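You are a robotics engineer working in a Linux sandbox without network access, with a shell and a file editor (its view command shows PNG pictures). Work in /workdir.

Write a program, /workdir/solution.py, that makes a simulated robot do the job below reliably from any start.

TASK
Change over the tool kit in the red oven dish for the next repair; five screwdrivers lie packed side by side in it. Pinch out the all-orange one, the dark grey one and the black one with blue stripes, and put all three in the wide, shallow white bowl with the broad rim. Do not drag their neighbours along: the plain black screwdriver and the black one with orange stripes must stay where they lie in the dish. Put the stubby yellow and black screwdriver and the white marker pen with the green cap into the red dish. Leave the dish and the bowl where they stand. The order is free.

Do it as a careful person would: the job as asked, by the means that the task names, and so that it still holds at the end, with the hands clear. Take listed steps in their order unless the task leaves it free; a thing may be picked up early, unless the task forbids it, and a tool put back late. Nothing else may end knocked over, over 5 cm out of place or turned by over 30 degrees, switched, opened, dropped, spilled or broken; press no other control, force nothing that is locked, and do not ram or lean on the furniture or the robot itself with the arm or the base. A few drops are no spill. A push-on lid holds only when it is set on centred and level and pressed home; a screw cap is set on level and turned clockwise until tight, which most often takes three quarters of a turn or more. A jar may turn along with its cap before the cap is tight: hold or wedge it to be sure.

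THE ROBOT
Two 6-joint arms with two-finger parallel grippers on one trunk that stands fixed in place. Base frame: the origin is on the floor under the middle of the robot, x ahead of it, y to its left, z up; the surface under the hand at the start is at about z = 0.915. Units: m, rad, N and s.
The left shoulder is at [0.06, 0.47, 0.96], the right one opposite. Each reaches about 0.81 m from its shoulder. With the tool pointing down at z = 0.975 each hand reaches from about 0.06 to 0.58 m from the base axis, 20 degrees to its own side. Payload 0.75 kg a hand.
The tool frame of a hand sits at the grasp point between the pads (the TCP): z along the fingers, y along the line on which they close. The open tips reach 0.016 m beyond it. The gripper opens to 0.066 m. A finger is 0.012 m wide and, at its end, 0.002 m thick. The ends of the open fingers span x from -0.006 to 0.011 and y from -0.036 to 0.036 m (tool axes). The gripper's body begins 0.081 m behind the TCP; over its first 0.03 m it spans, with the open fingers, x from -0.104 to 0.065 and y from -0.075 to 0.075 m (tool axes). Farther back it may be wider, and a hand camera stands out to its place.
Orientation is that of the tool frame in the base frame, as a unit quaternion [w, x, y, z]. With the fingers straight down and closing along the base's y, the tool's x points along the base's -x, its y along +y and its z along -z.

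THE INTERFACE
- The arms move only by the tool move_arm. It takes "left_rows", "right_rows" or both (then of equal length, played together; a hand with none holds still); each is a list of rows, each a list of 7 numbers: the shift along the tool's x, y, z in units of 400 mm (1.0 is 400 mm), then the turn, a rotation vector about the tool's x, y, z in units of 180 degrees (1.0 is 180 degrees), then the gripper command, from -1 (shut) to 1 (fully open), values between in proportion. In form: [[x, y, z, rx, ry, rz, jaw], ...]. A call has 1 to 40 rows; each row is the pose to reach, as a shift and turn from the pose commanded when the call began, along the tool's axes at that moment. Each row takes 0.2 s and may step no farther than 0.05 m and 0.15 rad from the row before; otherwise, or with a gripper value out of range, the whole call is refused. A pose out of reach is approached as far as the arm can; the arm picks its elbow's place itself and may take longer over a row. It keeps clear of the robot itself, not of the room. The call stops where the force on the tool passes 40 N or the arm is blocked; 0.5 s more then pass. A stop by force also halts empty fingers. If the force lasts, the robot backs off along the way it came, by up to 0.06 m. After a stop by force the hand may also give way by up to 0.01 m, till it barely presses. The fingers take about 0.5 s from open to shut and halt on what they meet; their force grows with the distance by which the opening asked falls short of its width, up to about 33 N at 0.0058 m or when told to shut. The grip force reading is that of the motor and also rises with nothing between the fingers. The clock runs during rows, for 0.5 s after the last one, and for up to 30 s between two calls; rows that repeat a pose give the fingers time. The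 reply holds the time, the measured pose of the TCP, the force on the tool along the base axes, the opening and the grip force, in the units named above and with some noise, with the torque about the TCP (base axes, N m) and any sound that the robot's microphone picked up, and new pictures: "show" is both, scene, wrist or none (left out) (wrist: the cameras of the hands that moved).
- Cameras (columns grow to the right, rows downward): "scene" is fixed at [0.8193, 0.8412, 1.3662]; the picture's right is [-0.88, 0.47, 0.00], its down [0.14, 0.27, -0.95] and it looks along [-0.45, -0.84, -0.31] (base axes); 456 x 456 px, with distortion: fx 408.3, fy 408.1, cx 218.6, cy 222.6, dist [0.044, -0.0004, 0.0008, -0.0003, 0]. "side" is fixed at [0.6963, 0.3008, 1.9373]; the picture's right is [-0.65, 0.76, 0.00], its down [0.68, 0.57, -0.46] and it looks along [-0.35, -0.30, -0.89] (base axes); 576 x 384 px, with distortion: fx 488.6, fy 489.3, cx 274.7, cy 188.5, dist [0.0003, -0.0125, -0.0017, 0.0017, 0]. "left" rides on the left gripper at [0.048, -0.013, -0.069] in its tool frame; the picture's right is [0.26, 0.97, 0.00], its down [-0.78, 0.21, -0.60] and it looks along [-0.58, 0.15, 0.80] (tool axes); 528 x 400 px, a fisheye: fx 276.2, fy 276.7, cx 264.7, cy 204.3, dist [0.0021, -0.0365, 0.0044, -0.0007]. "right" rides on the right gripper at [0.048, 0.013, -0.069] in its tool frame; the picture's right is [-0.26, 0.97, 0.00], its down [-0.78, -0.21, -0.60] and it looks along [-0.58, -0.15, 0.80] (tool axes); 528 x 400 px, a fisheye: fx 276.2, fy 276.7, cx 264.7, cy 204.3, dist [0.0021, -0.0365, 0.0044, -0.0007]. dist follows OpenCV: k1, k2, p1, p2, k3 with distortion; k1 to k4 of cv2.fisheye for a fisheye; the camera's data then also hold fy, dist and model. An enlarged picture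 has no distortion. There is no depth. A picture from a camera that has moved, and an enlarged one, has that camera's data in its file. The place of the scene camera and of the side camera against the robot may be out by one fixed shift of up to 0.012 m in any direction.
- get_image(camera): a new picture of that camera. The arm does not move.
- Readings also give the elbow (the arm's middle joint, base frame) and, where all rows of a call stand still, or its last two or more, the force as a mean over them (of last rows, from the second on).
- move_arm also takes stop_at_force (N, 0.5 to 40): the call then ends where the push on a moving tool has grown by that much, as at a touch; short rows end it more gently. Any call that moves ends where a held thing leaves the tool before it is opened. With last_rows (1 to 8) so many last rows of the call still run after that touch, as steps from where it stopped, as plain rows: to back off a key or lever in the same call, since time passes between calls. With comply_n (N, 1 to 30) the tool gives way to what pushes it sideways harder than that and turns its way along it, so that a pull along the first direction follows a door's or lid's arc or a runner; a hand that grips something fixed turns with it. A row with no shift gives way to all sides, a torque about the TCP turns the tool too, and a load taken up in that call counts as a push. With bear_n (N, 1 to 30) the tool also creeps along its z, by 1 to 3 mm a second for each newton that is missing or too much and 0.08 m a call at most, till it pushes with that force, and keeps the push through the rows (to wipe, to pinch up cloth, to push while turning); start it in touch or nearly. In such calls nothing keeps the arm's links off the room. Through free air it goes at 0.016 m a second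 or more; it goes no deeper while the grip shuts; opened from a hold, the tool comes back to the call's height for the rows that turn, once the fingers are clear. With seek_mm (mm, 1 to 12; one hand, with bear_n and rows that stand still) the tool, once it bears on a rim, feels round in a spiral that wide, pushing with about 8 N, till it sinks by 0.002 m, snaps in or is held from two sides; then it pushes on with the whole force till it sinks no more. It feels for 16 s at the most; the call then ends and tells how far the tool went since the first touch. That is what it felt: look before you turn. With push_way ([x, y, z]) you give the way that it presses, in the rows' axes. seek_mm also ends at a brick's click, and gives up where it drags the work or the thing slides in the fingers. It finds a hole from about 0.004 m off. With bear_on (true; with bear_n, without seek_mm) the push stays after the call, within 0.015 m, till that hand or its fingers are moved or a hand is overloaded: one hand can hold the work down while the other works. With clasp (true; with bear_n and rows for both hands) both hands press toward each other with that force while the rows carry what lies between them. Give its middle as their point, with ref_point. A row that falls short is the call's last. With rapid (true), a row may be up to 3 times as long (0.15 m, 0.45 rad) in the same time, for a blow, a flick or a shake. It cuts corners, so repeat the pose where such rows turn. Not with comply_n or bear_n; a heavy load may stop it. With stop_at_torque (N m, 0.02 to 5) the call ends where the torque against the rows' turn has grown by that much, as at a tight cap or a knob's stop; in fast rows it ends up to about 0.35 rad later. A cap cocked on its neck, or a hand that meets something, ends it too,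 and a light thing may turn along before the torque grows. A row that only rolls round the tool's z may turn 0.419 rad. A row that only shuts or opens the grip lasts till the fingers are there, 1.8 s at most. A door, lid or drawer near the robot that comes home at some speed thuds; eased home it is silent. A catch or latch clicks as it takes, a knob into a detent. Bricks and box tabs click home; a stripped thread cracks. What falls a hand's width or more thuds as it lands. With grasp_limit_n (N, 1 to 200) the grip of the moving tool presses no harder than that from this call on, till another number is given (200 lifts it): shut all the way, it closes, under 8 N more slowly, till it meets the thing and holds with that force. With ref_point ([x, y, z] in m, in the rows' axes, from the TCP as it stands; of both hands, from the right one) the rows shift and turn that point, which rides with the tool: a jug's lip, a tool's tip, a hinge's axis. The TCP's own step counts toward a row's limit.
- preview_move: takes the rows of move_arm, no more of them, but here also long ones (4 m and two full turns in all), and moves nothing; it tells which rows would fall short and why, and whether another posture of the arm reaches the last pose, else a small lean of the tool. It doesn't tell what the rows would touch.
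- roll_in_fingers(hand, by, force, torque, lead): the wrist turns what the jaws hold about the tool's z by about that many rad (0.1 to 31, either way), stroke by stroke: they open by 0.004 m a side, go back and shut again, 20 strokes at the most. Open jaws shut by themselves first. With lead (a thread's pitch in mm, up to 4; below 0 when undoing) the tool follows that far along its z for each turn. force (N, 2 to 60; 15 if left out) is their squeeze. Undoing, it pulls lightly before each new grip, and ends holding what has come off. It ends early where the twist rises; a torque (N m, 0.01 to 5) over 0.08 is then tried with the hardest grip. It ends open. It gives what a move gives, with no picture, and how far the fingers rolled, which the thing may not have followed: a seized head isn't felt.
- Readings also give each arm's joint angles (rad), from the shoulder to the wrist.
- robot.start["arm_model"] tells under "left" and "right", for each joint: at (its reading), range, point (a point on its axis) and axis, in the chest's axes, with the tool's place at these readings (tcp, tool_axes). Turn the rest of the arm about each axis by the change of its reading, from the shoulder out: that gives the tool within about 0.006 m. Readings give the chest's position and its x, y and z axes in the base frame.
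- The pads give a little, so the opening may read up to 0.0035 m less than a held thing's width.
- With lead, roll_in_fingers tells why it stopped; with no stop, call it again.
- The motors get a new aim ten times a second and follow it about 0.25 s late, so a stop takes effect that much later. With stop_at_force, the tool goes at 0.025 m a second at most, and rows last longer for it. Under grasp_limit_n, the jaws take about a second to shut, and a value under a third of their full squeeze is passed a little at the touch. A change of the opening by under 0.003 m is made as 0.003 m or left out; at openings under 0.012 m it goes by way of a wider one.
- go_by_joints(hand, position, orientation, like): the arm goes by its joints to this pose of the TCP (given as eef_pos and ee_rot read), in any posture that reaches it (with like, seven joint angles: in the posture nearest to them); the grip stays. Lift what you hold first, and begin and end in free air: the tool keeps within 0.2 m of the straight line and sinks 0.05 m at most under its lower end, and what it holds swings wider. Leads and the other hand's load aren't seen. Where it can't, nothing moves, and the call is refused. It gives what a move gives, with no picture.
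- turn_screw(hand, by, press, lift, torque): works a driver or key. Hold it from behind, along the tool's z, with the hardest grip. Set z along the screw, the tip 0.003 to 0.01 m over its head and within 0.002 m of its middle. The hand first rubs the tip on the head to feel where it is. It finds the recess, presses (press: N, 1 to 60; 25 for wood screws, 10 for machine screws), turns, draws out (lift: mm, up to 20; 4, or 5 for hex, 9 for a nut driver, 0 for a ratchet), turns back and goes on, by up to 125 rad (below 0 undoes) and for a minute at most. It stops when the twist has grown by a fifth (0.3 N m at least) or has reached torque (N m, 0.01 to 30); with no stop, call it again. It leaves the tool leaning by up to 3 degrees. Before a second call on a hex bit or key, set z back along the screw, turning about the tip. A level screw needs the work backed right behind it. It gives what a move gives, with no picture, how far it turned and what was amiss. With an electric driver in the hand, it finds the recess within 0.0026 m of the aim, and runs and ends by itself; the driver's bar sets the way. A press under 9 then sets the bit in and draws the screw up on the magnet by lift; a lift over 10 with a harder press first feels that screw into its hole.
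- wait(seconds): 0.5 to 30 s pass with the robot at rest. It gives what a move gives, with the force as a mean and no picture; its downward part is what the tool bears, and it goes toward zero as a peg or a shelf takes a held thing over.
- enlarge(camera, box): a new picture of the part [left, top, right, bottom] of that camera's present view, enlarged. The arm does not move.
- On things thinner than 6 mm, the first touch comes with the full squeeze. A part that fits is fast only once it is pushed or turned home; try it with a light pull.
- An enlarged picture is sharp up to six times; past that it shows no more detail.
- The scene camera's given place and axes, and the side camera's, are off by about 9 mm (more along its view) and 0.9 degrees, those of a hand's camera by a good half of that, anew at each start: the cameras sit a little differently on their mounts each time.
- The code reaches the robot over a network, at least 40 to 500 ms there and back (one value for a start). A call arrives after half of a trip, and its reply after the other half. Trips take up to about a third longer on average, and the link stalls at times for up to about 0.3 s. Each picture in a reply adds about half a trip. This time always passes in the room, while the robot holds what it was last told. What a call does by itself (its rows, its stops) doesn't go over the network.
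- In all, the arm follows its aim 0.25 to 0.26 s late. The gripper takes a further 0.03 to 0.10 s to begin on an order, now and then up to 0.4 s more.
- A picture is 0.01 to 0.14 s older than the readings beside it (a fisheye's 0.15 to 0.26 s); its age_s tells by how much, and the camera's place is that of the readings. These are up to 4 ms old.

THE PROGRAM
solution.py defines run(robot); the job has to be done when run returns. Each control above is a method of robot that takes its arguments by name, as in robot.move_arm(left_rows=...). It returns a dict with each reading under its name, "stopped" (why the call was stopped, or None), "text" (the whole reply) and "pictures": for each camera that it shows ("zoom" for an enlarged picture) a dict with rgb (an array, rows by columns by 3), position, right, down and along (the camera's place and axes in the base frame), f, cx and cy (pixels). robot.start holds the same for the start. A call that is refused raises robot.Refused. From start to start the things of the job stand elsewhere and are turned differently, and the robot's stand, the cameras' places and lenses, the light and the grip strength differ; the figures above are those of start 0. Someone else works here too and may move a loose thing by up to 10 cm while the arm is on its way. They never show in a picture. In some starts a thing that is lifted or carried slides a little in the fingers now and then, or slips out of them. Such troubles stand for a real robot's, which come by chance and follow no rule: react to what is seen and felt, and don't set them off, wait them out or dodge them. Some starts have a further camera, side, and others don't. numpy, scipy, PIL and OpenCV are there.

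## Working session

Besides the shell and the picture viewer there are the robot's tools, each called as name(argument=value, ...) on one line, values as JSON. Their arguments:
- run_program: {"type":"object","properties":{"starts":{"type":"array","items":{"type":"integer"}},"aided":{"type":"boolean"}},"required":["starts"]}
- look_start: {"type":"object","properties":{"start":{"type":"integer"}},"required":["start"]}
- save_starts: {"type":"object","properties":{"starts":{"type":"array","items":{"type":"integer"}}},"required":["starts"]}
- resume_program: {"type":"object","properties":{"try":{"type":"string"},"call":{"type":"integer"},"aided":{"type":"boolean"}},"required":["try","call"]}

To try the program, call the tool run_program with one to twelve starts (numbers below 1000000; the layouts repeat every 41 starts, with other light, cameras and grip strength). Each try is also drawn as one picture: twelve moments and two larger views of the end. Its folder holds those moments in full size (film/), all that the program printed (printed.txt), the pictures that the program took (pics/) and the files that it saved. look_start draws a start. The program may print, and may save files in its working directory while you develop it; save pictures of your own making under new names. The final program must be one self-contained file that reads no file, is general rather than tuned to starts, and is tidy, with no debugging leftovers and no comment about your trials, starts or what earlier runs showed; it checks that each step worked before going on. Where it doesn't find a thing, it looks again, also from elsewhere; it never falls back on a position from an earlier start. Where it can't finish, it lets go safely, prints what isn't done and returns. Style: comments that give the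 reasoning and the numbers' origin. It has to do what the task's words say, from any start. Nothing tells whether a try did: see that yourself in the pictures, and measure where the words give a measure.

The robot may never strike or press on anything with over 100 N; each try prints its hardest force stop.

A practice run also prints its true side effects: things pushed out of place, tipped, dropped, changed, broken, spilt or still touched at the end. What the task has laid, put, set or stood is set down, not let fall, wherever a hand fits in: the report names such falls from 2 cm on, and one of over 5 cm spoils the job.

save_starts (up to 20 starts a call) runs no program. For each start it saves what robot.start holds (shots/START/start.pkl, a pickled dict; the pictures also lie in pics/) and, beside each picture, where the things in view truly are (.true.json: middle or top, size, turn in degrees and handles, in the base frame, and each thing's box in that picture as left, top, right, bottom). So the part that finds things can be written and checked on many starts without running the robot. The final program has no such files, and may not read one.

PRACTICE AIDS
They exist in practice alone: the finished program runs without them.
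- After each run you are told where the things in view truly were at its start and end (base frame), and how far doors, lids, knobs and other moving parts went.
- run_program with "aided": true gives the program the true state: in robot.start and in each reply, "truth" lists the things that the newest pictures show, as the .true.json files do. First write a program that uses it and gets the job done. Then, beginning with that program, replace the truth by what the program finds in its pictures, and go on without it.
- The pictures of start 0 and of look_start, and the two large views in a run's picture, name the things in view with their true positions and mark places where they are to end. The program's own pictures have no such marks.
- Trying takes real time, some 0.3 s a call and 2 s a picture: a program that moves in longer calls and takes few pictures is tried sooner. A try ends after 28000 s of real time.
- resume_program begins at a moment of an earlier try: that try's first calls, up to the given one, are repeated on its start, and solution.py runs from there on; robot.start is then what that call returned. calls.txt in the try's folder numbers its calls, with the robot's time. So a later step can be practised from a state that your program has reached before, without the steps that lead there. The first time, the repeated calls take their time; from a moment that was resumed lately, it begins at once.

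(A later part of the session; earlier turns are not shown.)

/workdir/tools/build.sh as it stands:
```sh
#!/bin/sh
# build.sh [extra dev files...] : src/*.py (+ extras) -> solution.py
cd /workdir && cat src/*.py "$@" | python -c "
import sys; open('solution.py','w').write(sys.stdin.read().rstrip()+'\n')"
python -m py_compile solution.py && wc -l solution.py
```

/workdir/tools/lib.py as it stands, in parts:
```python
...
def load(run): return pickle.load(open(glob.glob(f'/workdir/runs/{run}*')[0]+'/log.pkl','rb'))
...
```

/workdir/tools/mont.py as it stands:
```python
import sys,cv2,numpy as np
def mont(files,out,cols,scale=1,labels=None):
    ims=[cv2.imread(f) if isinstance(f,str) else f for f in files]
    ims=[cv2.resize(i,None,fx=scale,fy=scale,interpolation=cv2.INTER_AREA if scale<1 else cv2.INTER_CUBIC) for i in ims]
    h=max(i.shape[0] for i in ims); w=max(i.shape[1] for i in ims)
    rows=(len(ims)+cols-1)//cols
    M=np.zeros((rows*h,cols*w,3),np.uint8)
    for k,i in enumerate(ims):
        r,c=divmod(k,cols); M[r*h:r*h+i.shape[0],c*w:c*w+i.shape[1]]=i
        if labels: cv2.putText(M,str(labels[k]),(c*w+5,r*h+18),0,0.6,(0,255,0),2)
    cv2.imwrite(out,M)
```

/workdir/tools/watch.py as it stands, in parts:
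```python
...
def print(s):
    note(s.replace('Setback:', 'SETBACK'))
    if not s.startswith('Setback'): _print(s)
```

View /workdir/view/a.png

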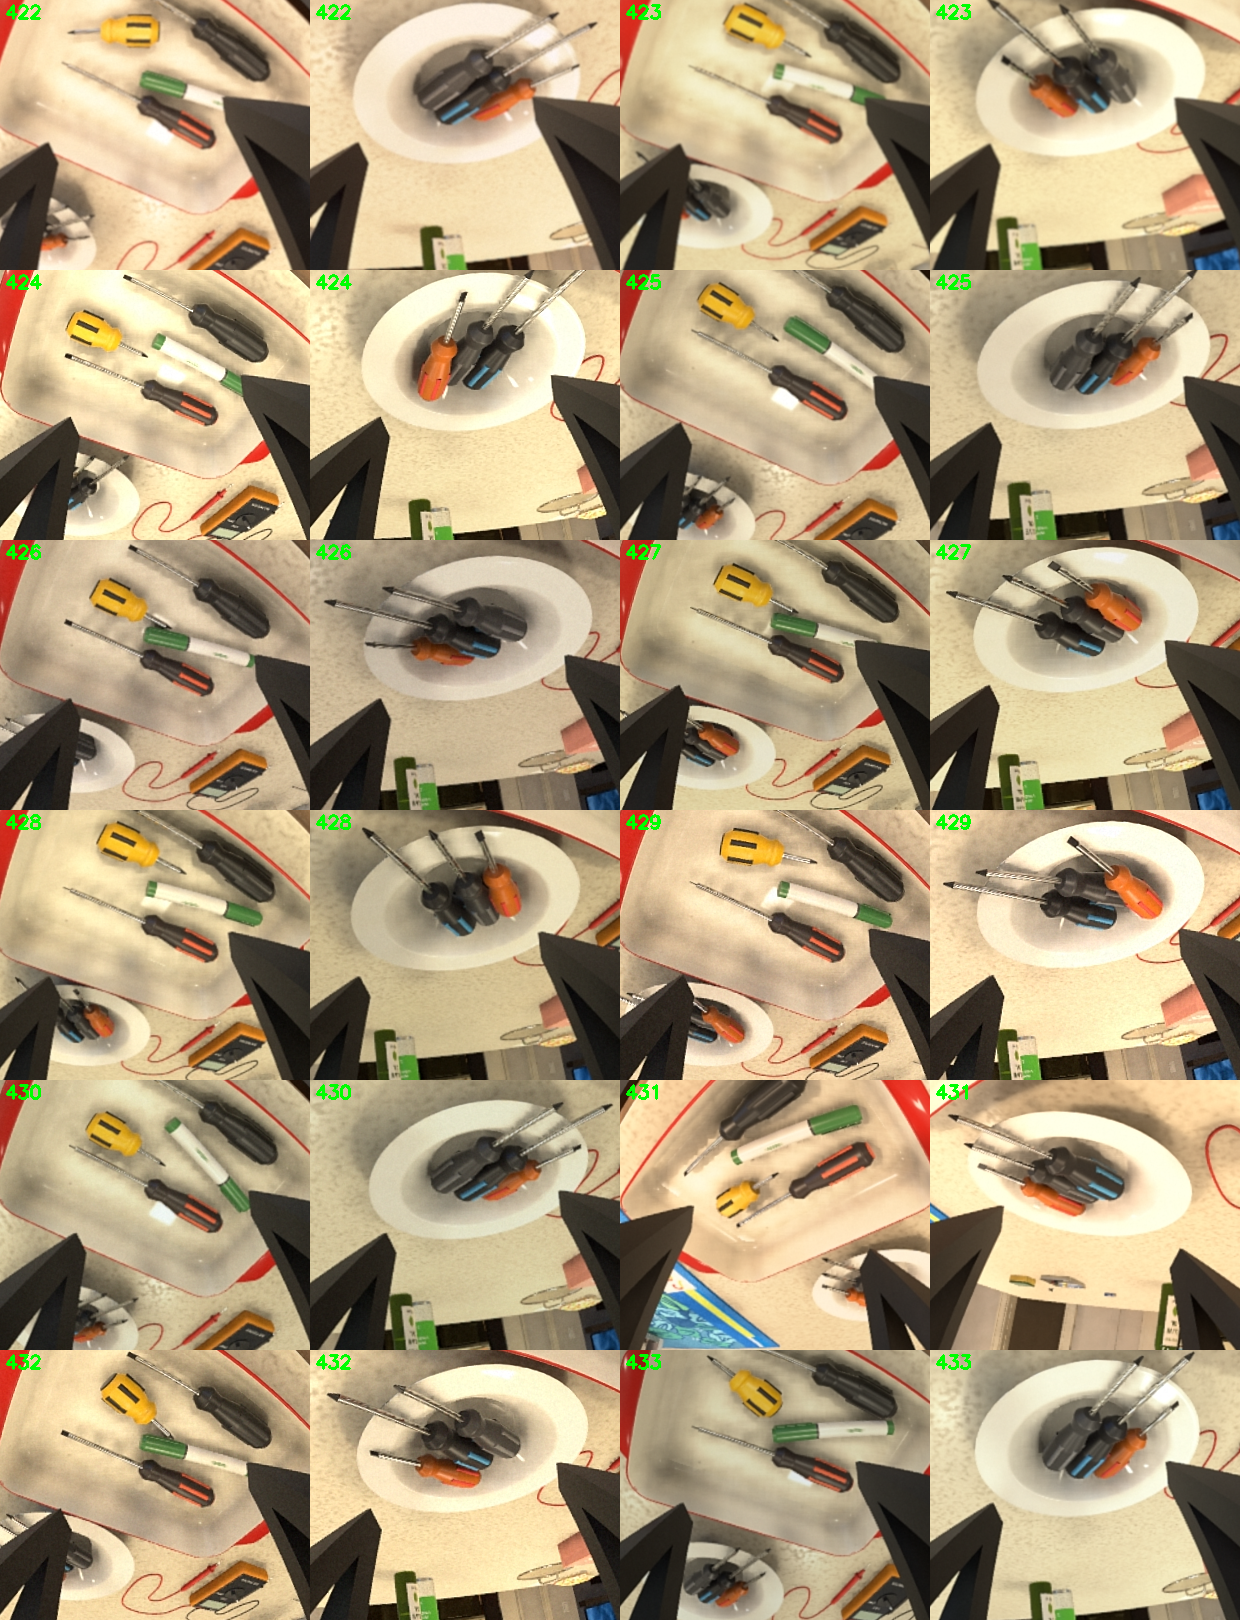

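View /workdir/runs/038_start431/film.png

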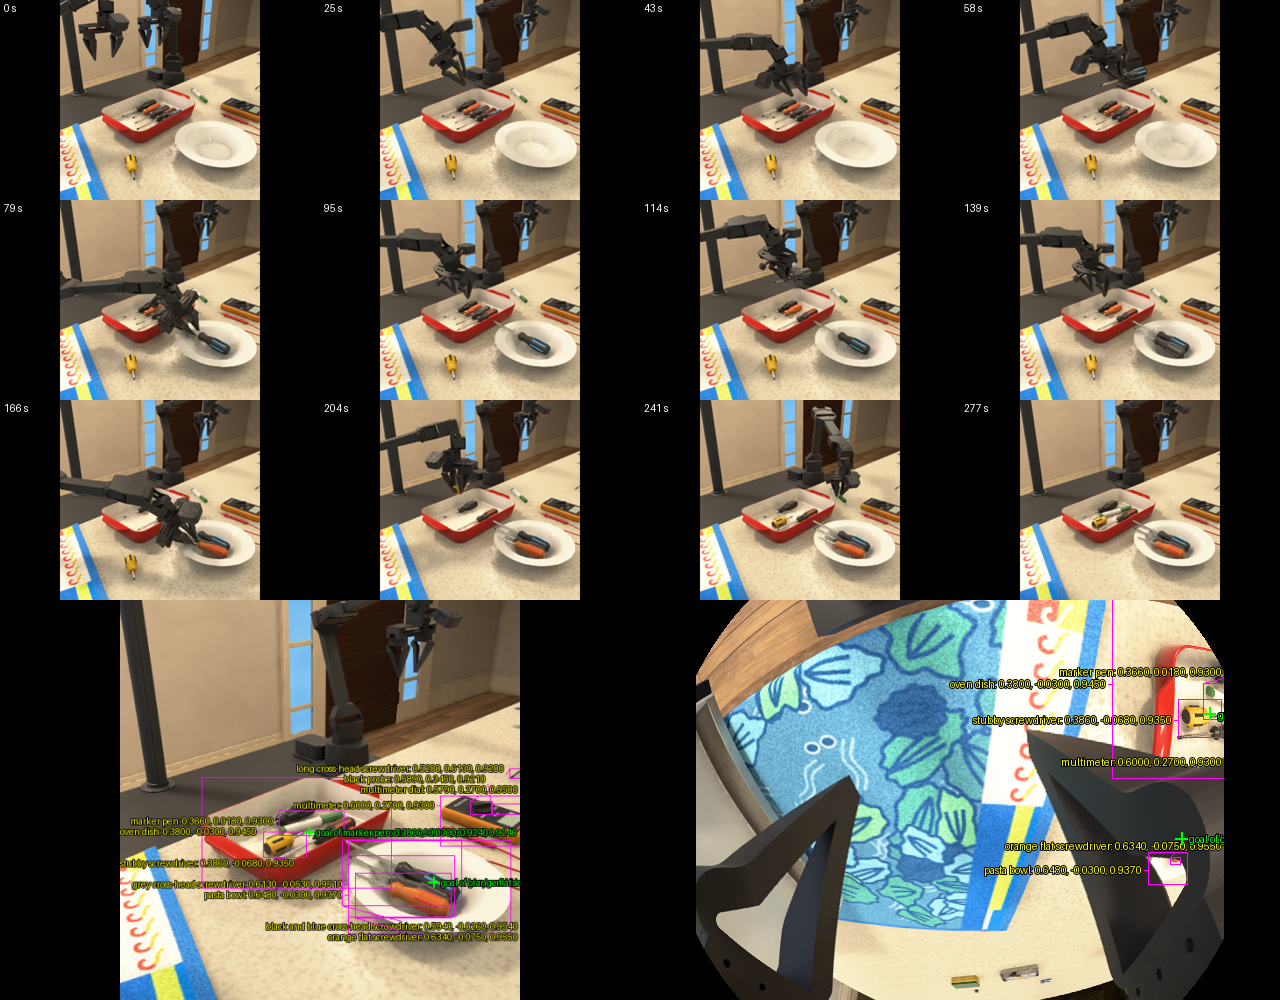

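```bash
cd /workdir; sed -n 1,40p runs/038_start431/calls.txt | cut -c1-150; ls runs/038_start431/pics | grep png | head -16 | tr '\n' ' '; python - <<'EOF'
import sys,glob,cv2; sys.path.insert(0,'tools')
from mont import mont
f=sorted(x for x in glob.glob('runs/038_start431/pics/*right.png'))[1:10]
mont([cv2.imread(x) for x in f],'view/a.png',3,.8,[x.split('/')[-1] for x in f])
EOF
```

```text
1 6.5 s move_arm
2 9.2 s move_arm
3 10.1 s move_arm
4 18.6 s move_arm
5 19.5 s move_arm
6 24.8 s move_arm
7 25.7 s move_arm
8 28.7 s move_arm
9 31.0 s move_arm
10 31.9 s move_arm
11 37.1 s move_arm
12 41.9 s move_arm
13 42.9 s move_arm
14 46.5 s move_arm
15 48.0 s move_arm
16 48.9 s move_arm
17 51.0 s move_arm
18 52.3 s move_arm
19 53.4 s move_arm
20 54.3 s move_arm
21 55.4 s move_arm
22 56.7 s move_arm
23 58.4 s move_arm
24 63.4 s move_arm
25 68.1 s move_arm
26 69.6 s move_arm
27 70.5 s move_arm
28 73.1 s move_arm
29 74.6 s move_arm
30 76.3 s move_arm
31 77.7 s move_arm
32 78.8 s move_arm
33 80.3 s move_arm
34 81.5 s move_arm
35 82.5 s move_arm
36 84.0 s move_arm
37 88.8 s move_arm
38 89.7 s move_arm
39 95.3 s move_arm
40 96.2 s move_arm
000_left.png 000_right.png 000_scene.png 000_side.png 004_right.png 007_right.png 010_right.png 014_left.png 018_right.png 023_right.png 037_right.png 051_right.png 055_right.png 059_right.png 071_right.png 082_right.png 
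```

View /workdir/view/a.png

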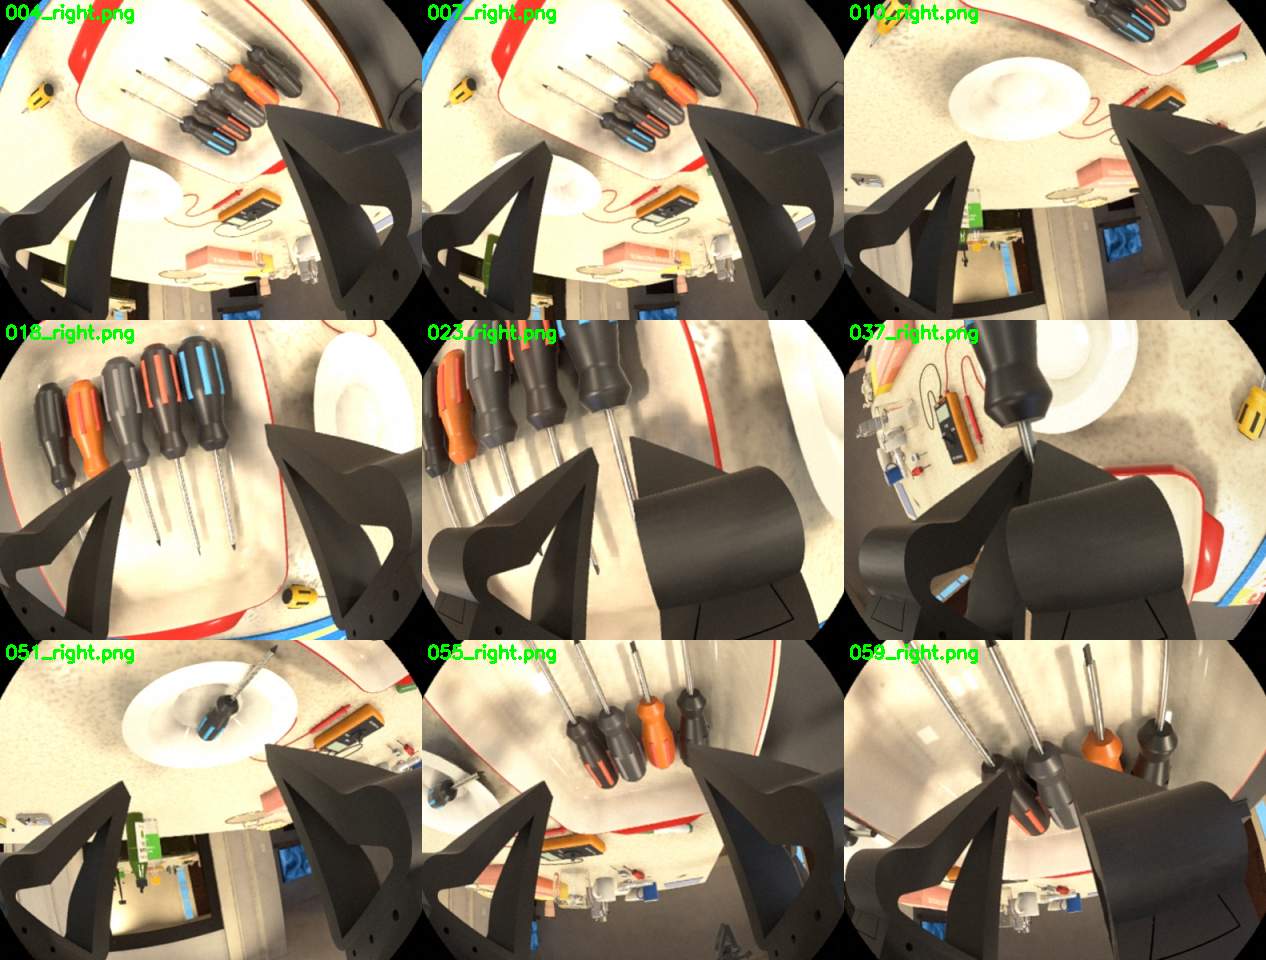

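```bash
cd /workdir; sed -n '39,140p' runs/038_start431/calls.txt | awk '{printf "%s:%s ", $1, $2}'; echo; python - <<'EOF'
import sys,glob,cv2,json; sys.path.insert(0,'tools')
from mont import mont
f=sorted(x for x in glob.glob('runs/038_start431/pics/*.png') if 'left' in x or 'right' in x)[12:]
for x in f:
    j=json.load(open(x[:-4]+'.json')); print(x.split('/')[-1],[round(v,3) for v in j['position']])
mont([cv2.imread(x) for x in f],'view/a.png',4,.6,[x.split('/')[-1] for x in f])
EOF
```

```text
39:95.3 40:96.2 41:101.5 42:102.8 43:103.7 44:105.4 45:106.3 46:107.6 47:108.5 48:109.6 49:110.7 50:112.0 51:113.8 52:117.3 53:118.2 54:121.0 55:122.3 56:124.1 57:125.5 58:126.4 59:127.9 60:129.0 61:131.4 62:132.3 63:139.5 64:140.4 65:143.6 66:144.9 67:145.8 68:147.4 69:148.5 70:149.6 71:150.9 72:152.6 73:157.2 74:158.1 75:160.9 76:162.4 77:163.9 78:164.8 79:165.7 80:167.0 81:168.3 82:170.6 83:171.5 84:179.1 85:180.0 86:184.5 87:185.8 88:186.7 89:188.4 90:189.6 91:191.2 92:192.6 93:194.1 94:199.1 95:204.0 96:205.1 97:206.0 98:207.9 99:209.2 100:210.8 101:212.2 102:213.3 103:214.6 104:215.9 105:220.6 106:221.9 107:222.8 108:228.4 109:230.3 110:231.2 111:234.2 112:235.5 113:236.4 114:238.0 115:239.1 116:240.0 117:241.1 118:242.5 119:244.0 120:249.2 121:250.1 122:252.1 123:253.6 124:255.1 125:256.5 126:257.6 127:259.0 128:260.5 129:265.2 130:266.1 131:267.0 132:269.3 133:270.2 134:272.8 135:273.7 136:277.1 
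071_right.png [0.455, -0.144, 1.157]
082_right.png [0.472, -0.147, 1.102]
085_right.png [0.338, -0.127, 1.088]
088_right.png [0.338, -0.12, 1.023]
097_right.png [0.477, -0.192, 1.137]
107_right.png [0.469, -0.147, 1.1]
110_right.png [0.566, -0.292, 1.115]
113_right.png [0.553, -0.271, 1.041]
124_right.png [0.38, -0.032, 1.134]
135_right.png [0.284, -0.136, 1.165]
139_left.png [0.354, 0.268, 1.109]
142_left.png [0.356, 0.274, 1.045]
151_left.png [0.366, 0.004, 1.135]
162_left.png [0.282, 0.098, 1.146]
165_left.png [0.277, 0.109, 1.169]
167_left.png [0.451, 0.118, 1.097]
```

View /workdir/view/a.png

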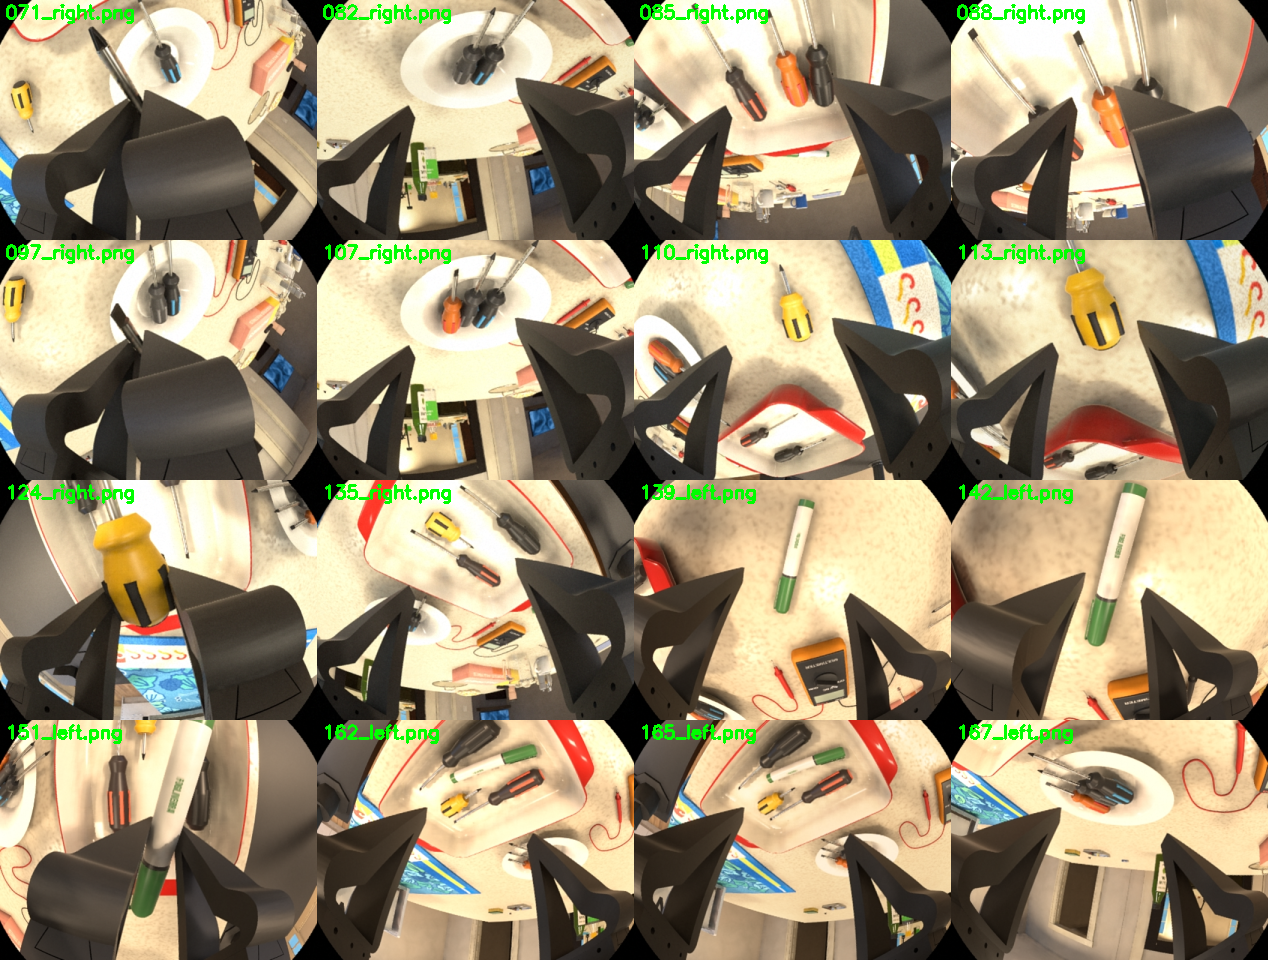

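```bash
cd /workdir; cat > solution.py <<'EOF'
def run(robot):
    s = robot.start
    print({k: s[k] for k in ("time_s", "stopped", "right_eef_pos", "right_ee_rot", "right_force", "right_joint angles", "right_elbow", "right_opening")})
    print(s["text"][:330])
EOF
```

```text
(no output)
```

resume_program(try="038_start431", call=24)

```text
start 431: the program ran to its end; ended at 63 s after 0 calls; force stops 0; side effects: driver blue is still touched; picture: runs/039_start431/film.png
truly, at the start (base frame, m): grey cross-head screwdriver middle [0.382, -0.02, 0.936], turned -90.0 degrees; pasta bowl middle [0.653, -0.031, 0.937], turned 174.0 degrees; black and blue cross-head screwdriver middle [0.45, -0.03, 0.937], turned -90.0 degrees; orange flat screwdriver middle [0.347, -0.015, 0.935], turned -90.0 degrees; stubby screwdriver middle [0.548, -0.257, 0.931], turned -33.0 degrees; oven dish middle [0.38, -0.03, 0.945], turned -90.0 degrees; marker pen middle [0.384, 0.269, 0.924], turned -28.0 degrees; plain black flat screwdriver middle [0.312, -0.02, 0.936], turned -90.0 degrees; black and orange flat screwdriver middle [0.416, -0.028, 0.935], turned -90.0 degrees; multimeter dial middle [0.579, 0.27, 0.95], turned to -60.0 degrees (shut -60.0, open 60.0); red probe middle [0.589, 0.195, 0.921], turned -180.0 degrees; multimeter middle [0.6, 0.27, 0.93], turned -90.0 degrees; centre right drawer middle [0.437, -0.191, 0.752], slid to 0.0 (shut 0.0, open 0.42)
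truly, at the end (base frame, m): grey cross-head screwdriver middle [0.389, -0.02, 0.934], turned -90.0 degrees; pasta bowl middle [0.653, -0.031, 0.937], turned 174.0 degrees; black and blue cross-head screwdriver middle [0.483, -0.082, 1.095], turned 15.0 degrees; orange flat screwdriver middle [0.355, -0.015, 0.933], turned -90.0 degrees; stubby screwdriver middle [0.548, -0.257, 0.931], turned -33.0 degrees; oven dish middle [0.38, -0.03, 0.945], turned -90.0 degrees; marker pen middle [0.384, 0.269, 0.924], turned -28.0 degrees; black and orange flat screwdriver middle [0.42, -0.028, 0.933], turned -91.0 degrees; plain black flat screwdriver middle [0.32, -0.02, 0.934], turned -90.0 degrees; red probe middle [0.589, 0.195, 0.921], turned -180.0 degrees; centre right drawer middle [0.437, -0.191, 0.752], slid to 0.0 (shut 0.0, open 0.42); red test lead middle [0.717, 0.166, 0.917]; multimeter dial middle [0.579, 0.27, 0.95], turned to -60.0 degrees (shut -60.0, open 60.0); black probe middle [0.589, 0.345, 0.921], turned 180.0 degrees; multimeter middle [0.6, 0.27, 0.93], turned -90.0 degrees; long cross-head screwdriver middle [0.528, 0.613, 0.928], turned -87.0 degrees
truly, parts that move: multimeter dial turns from -60 (shut) to 60 (open) degrees: -60 at the start, -60 to -60 on the way, -60 at the end; centre right drawer slides from 0 (shut) to 420 (open) mm: 0 at the start, 0 to 0 on the way, 0 at the end; centre left drawer slides from 0 (shut) to 420 (open) mm: 0 at the start, 0 to 0 on the way, 0 at the end
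{'time_s': 63.4, 'stopped': None, 'right_eef_pos': [0.4917, -0.0764, 1.1182], 'right_ee_rot': [0.218, -0.269, 0.92, 0.184], 'right_force': [-23.3, -17.5, -17.1], 'right_joint angles': [0.684, 0.485, 0.0, 0.789, 0.169, 1.316, 0.117], 'right_elbow': [0.2091, -0.348, 1.1979], 'right_opening': 0.0043}
time_s: 63.4
left_eef_pos: [0.2803, 0.4344, 1.1561]
left_ee_rot: [-0.008, 0.002, 1.0, 0.015]
left_force: [3.4, -1.2, 1.5]
left_wrist_torque: [-0.04, -0.11, -0.02]
left_opening: 0.066
left_grip_force: 0.1
left_joint angles: [0.183, -0.384, 0.0, 1.632, -0.028, 1.915, 0.169]
left_elbow: [0.0038, 0.48, 1.26]
right_eef_pos: [0.4917,
```

resume_program(try="038_start431", call=25)

```text
start 431: the program ran to its end; ended at 68 s after 0 calls; force stops 0; side effects: driver blue is still touched; picture: runs/040_start431/film.png
truly, at the start (base frame, m): grey cross-head screwdriver middle [0.382, -0.02, 0.936], turned -90.0 degrees; pasta bowl middle [0.653, -0.031, 0.937], turned 174.0 degrees; black and blue cross-head screwdriver middle [0.45, -0.03, 0.937], turned -90.0 degrees; orange flat screwdriver middle [0.347, -0.015, 0.935], turned -90.0 degrees; stubby screwdriver middle [0.548, -0.257, 0.931], turned -33.0 degrees; oven dish middle [0.38, -0.03, 0.945], turned -90.0 degrees; marker pen middle [0.384, 0.269, 0.924], turned -28.0 degrees; plain black flat screwdriver middle [0.312, -0.02, 0.936], turned -90.0 degrees; black and orange flat screwdriver middle [0.416, -0.028, 0.935], turned -90.0 degrees; multimeter dial middle [0.579, 0.27, 0.95], turned to -60.0 degrees (shut -60.0, open 60.0); red probe middle [0.589, 0.195, 0.921], turned -180.0 degrees; multimeter middle [0.6, 0.27, 0.93], turned -90.0 degrees; centre right drawer middle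 [0.437, -0.191, 0.752], slid to 0.0 (shut 0.0, open 0.42)
truly, at the end (base frame, m): grey cross-head screwdriver middle [0.389, -0.02, 0.934], turned -90.0 degrees; pasta bowl middle [0.653, -0.031, 0.937], turned 174.0 degrees; black and blue cross-head screwdriver middle [0.556, -0.115, 1.104], turned 164.0 degrees; orange flat screwdriver middle [0.355, -0.015, 0.933], turned -90.0 degrees; stubby screwdriver middle [0.548, -0.257, 0.931], turned -33.0 degrees; oven dish middle [0.38, -0.03, 0.945], turned -90.0 degrees; marker pen middle [0.384, 0.269, 0.924], turned -28.0 degrees; black and orange flat screwdriver middle [0.42, -0.028, 0.933], turned -91.0 degrees; plain black flat screwdriver middle [0.32, -0.02, 0.934], turned -90.0 degrees; red probe middle [0.589, 0.195, 0.921], turned -180.0 degrees; red test lead middle [0.717, 0.166, 0.917]; multimeter dial middle [0.579, 0.27, 0.95], turned to -60.0 degrees (shut -60.0, open 60.0); black probe middle [0.589, 0.345, 0.921], turned 180.0 degrees; long cross-head screwdriver middle [0.528, 0.613, 0.928], turned -87.0 degrees; multimeter middle [0.6, 0.27, 0.93], turned -90.0 degrees; probe thermometer middle [0.575, 0.605, 0.923], turned -90.0 degrees
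truly, parts that move: multimeter dial turns from -60 (shut) to 60 (open) degrees: -60 at the start, -60 to -60 on the way, -60 at the end; centre right drawer slides from 0 (shut) to 420 (open) mm: 0 at the start, 0 to 0 on the way, 0 at the end
{'time_s': 68.1, 'stopped': None, 'right_eef_pos': [0.5347, -0.1079, 1.1186], 'right_ee_rot': [-0.285, 0.926, -0.229, 0.094], 'right_force': [-19.7, -11.7, -11.6], 'right_joint angles': [0.571, 0.55, 0.0, 0.689, 0.253, 1.344, -2.075], 'right_elbow': [0.2351, -0.358, 1.1849], 'right_opening': 0.0043}
time_s: 68.1
left_eef_pos: [0.28, 0.4345, 1.1563]
left_ee_rot: [-0.007, 0.002, 1.0, 0.015]
left_force: [2.9, -1.0, 1.2]
left_wrist_torque: [-0.04, -0.09, -0.02]
left_opening: 0.066
left_grip_force: 0.1
left_joint angles: [0.183, -0.386, 0.0, 1.632, -0.028, 1.916, 0.169]
left_elbow: [0.0028, 0.481, 1.26]
right_eef_pos: [0.5347, -
```

```bash
cd /workdir; cat > solution.py <<'EOF'
def run(robot):
    s = robot.start
    print({k: s[k] for k in ("time_s", "stopped", "right_eef_pos", "right_force", "right_joint angles", "right_opening")})
    print([line for line in s["text"].splitlines() if "stop" in line])
EOF
```

```text
(no output)
```

resume_program(try="038_start431", call=35)

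```text
start 431: the program ran to its end; ended at 84 s after 0 calls; force stops 1, the hardest at 40 N; side effects: none; picture: runs/041_start431/film.png
truly, at the start (base frame, m): grey cross-head screwdriver middle [0.382, -0.02, 0.936], turned -90.0 degrees; pasta bowl middle [0.653, -0.031, 0.937], turned 174.0 degrees; black and blue cross-head screwdriver middle [0.45, -0.03, 0.937], turned -90.0 degrees; orange flat screwdriver middle [0.347, -0.015, 0.935], turned -90.0 degrees; stubby screwdriver middle [0.548, -0.257, 0.931], turned -33.0 degrees; oven dish middle [0.38, -0.03, 0.945], turned -90.0 degrees; marker pen middle [0.384, 0.269, 0.924], turned -28.0 degrees; plain black flat screwdriver middle [0.312, -0.02, 0.936], turned -90.0 degrees; black and orange flat screwdriver middle [0.416, -0.028, 0.935], turned -90.0 degrees; multimeter dial middle [0.579, 0.27, 0.95], turned to -60.0 degrees (shut -60.0, open 60.0); red probe middle [0.589, 0.195, 0.921], turned -180.0 degrees; multimeter middle [0.6, 0.27, 0.93], turned -90.0 degrees; centre right drawer middle [0.437, -0.191, 0.752], slid to 0.0 (shut 0.0, open 0.42)
truly, at the end (base frame, m): grey cross-head screwdriver middle [0.389, -0.02, 0.934], turned -90.0 degrees; pasta bowl middle [0.651, -0.029, 0.937], turned 178.0 degrees; black and blue cross-head screwdriver middle [0.598, -0.03, 0.954], turned -170.0 degrees; orange flat screwdriver middle [0.355, -0.015, 0.933], turned -90.0 degrees; stubby screwdriver middle [0.548, -0.257, 0.931], turned -33.0 degrees; oven dish middle [0.38, -0.03, 0.945], turned -90.0 degrees; marker pen middle [0.384, 0.269, 0.924], turned -28.0 degrees; black and orange flat screwdriver middle [0.42, -0.028, 0.933], turned -91.0 degrees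; red probe middle [0.589, 0.195, 0.921], turned -180.0 degrees; red test lead middle [0.717, 0.166, 0.917]; plain black flat screwdriver middle [0.32, -0.02, 0.934], turned -90.0 degrees; multimeter dial middle [0.579, 0.27, 0.95], turned to -60.0 degrees (shut -60.0, open 60.0); multimeter middle [0.6, 0.27, 0.93], turned -90.0 degrees; black probe middle [0.589, 0.345, 0.921], turned 180.0 degrees; long cross-head screwdriver middle [0.528, 0.613, 0.928], turned -87.0 degrees; probe thermometer middle [0.575, 0.605, 0.923], turned -90.0 degrees
truly, parts that move: multimeter dial turns from -60 (shut) to 60 (open) degrees: -60 at the start, -60 to -60 on the way, -60 at the end; centre right drawer slides from 0 (shut) to 420 (open) mm: 0 at the start, 0 to 0 on the way, 0 at the end
{'time_s': 83.9, 'stopped': 'stopped in row 5 (right hand): the force on the tool passed its limit at 40 N (the readings are from after the stop); the commanded pose is now the measured one', 'right_eef_pos': [0.5734, -0.0416, 1.0343], 'right_force': [-26.6, -18.9, -10.9], 'right_joint angles': [0.644, 0.742, 0.0, 0.675, 0.202, 1.045, -2.173], 'right_opening': 0.066}
['stops so far: 1, the hardest at 40 N', 'stopped in row 5 (right hand): the force on the tool passed its limit at 40 N (the readings are from after the stop); the commanded pose is now the measured one']
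```

```bash
cd /workdir; tools/build.sh; md5sum solution.py keep/solution_037.py runs/038_start431/solution.py
```

```text
1839 solution.py
0c27eb372aaf8744212af39b957476e5  solution.py
0c27eb372aaf8744212af39b957476e5  keep/solution_037.py
0c27eb372aaf8744212af39b957476e5  runs/038_start431/solution.py
```

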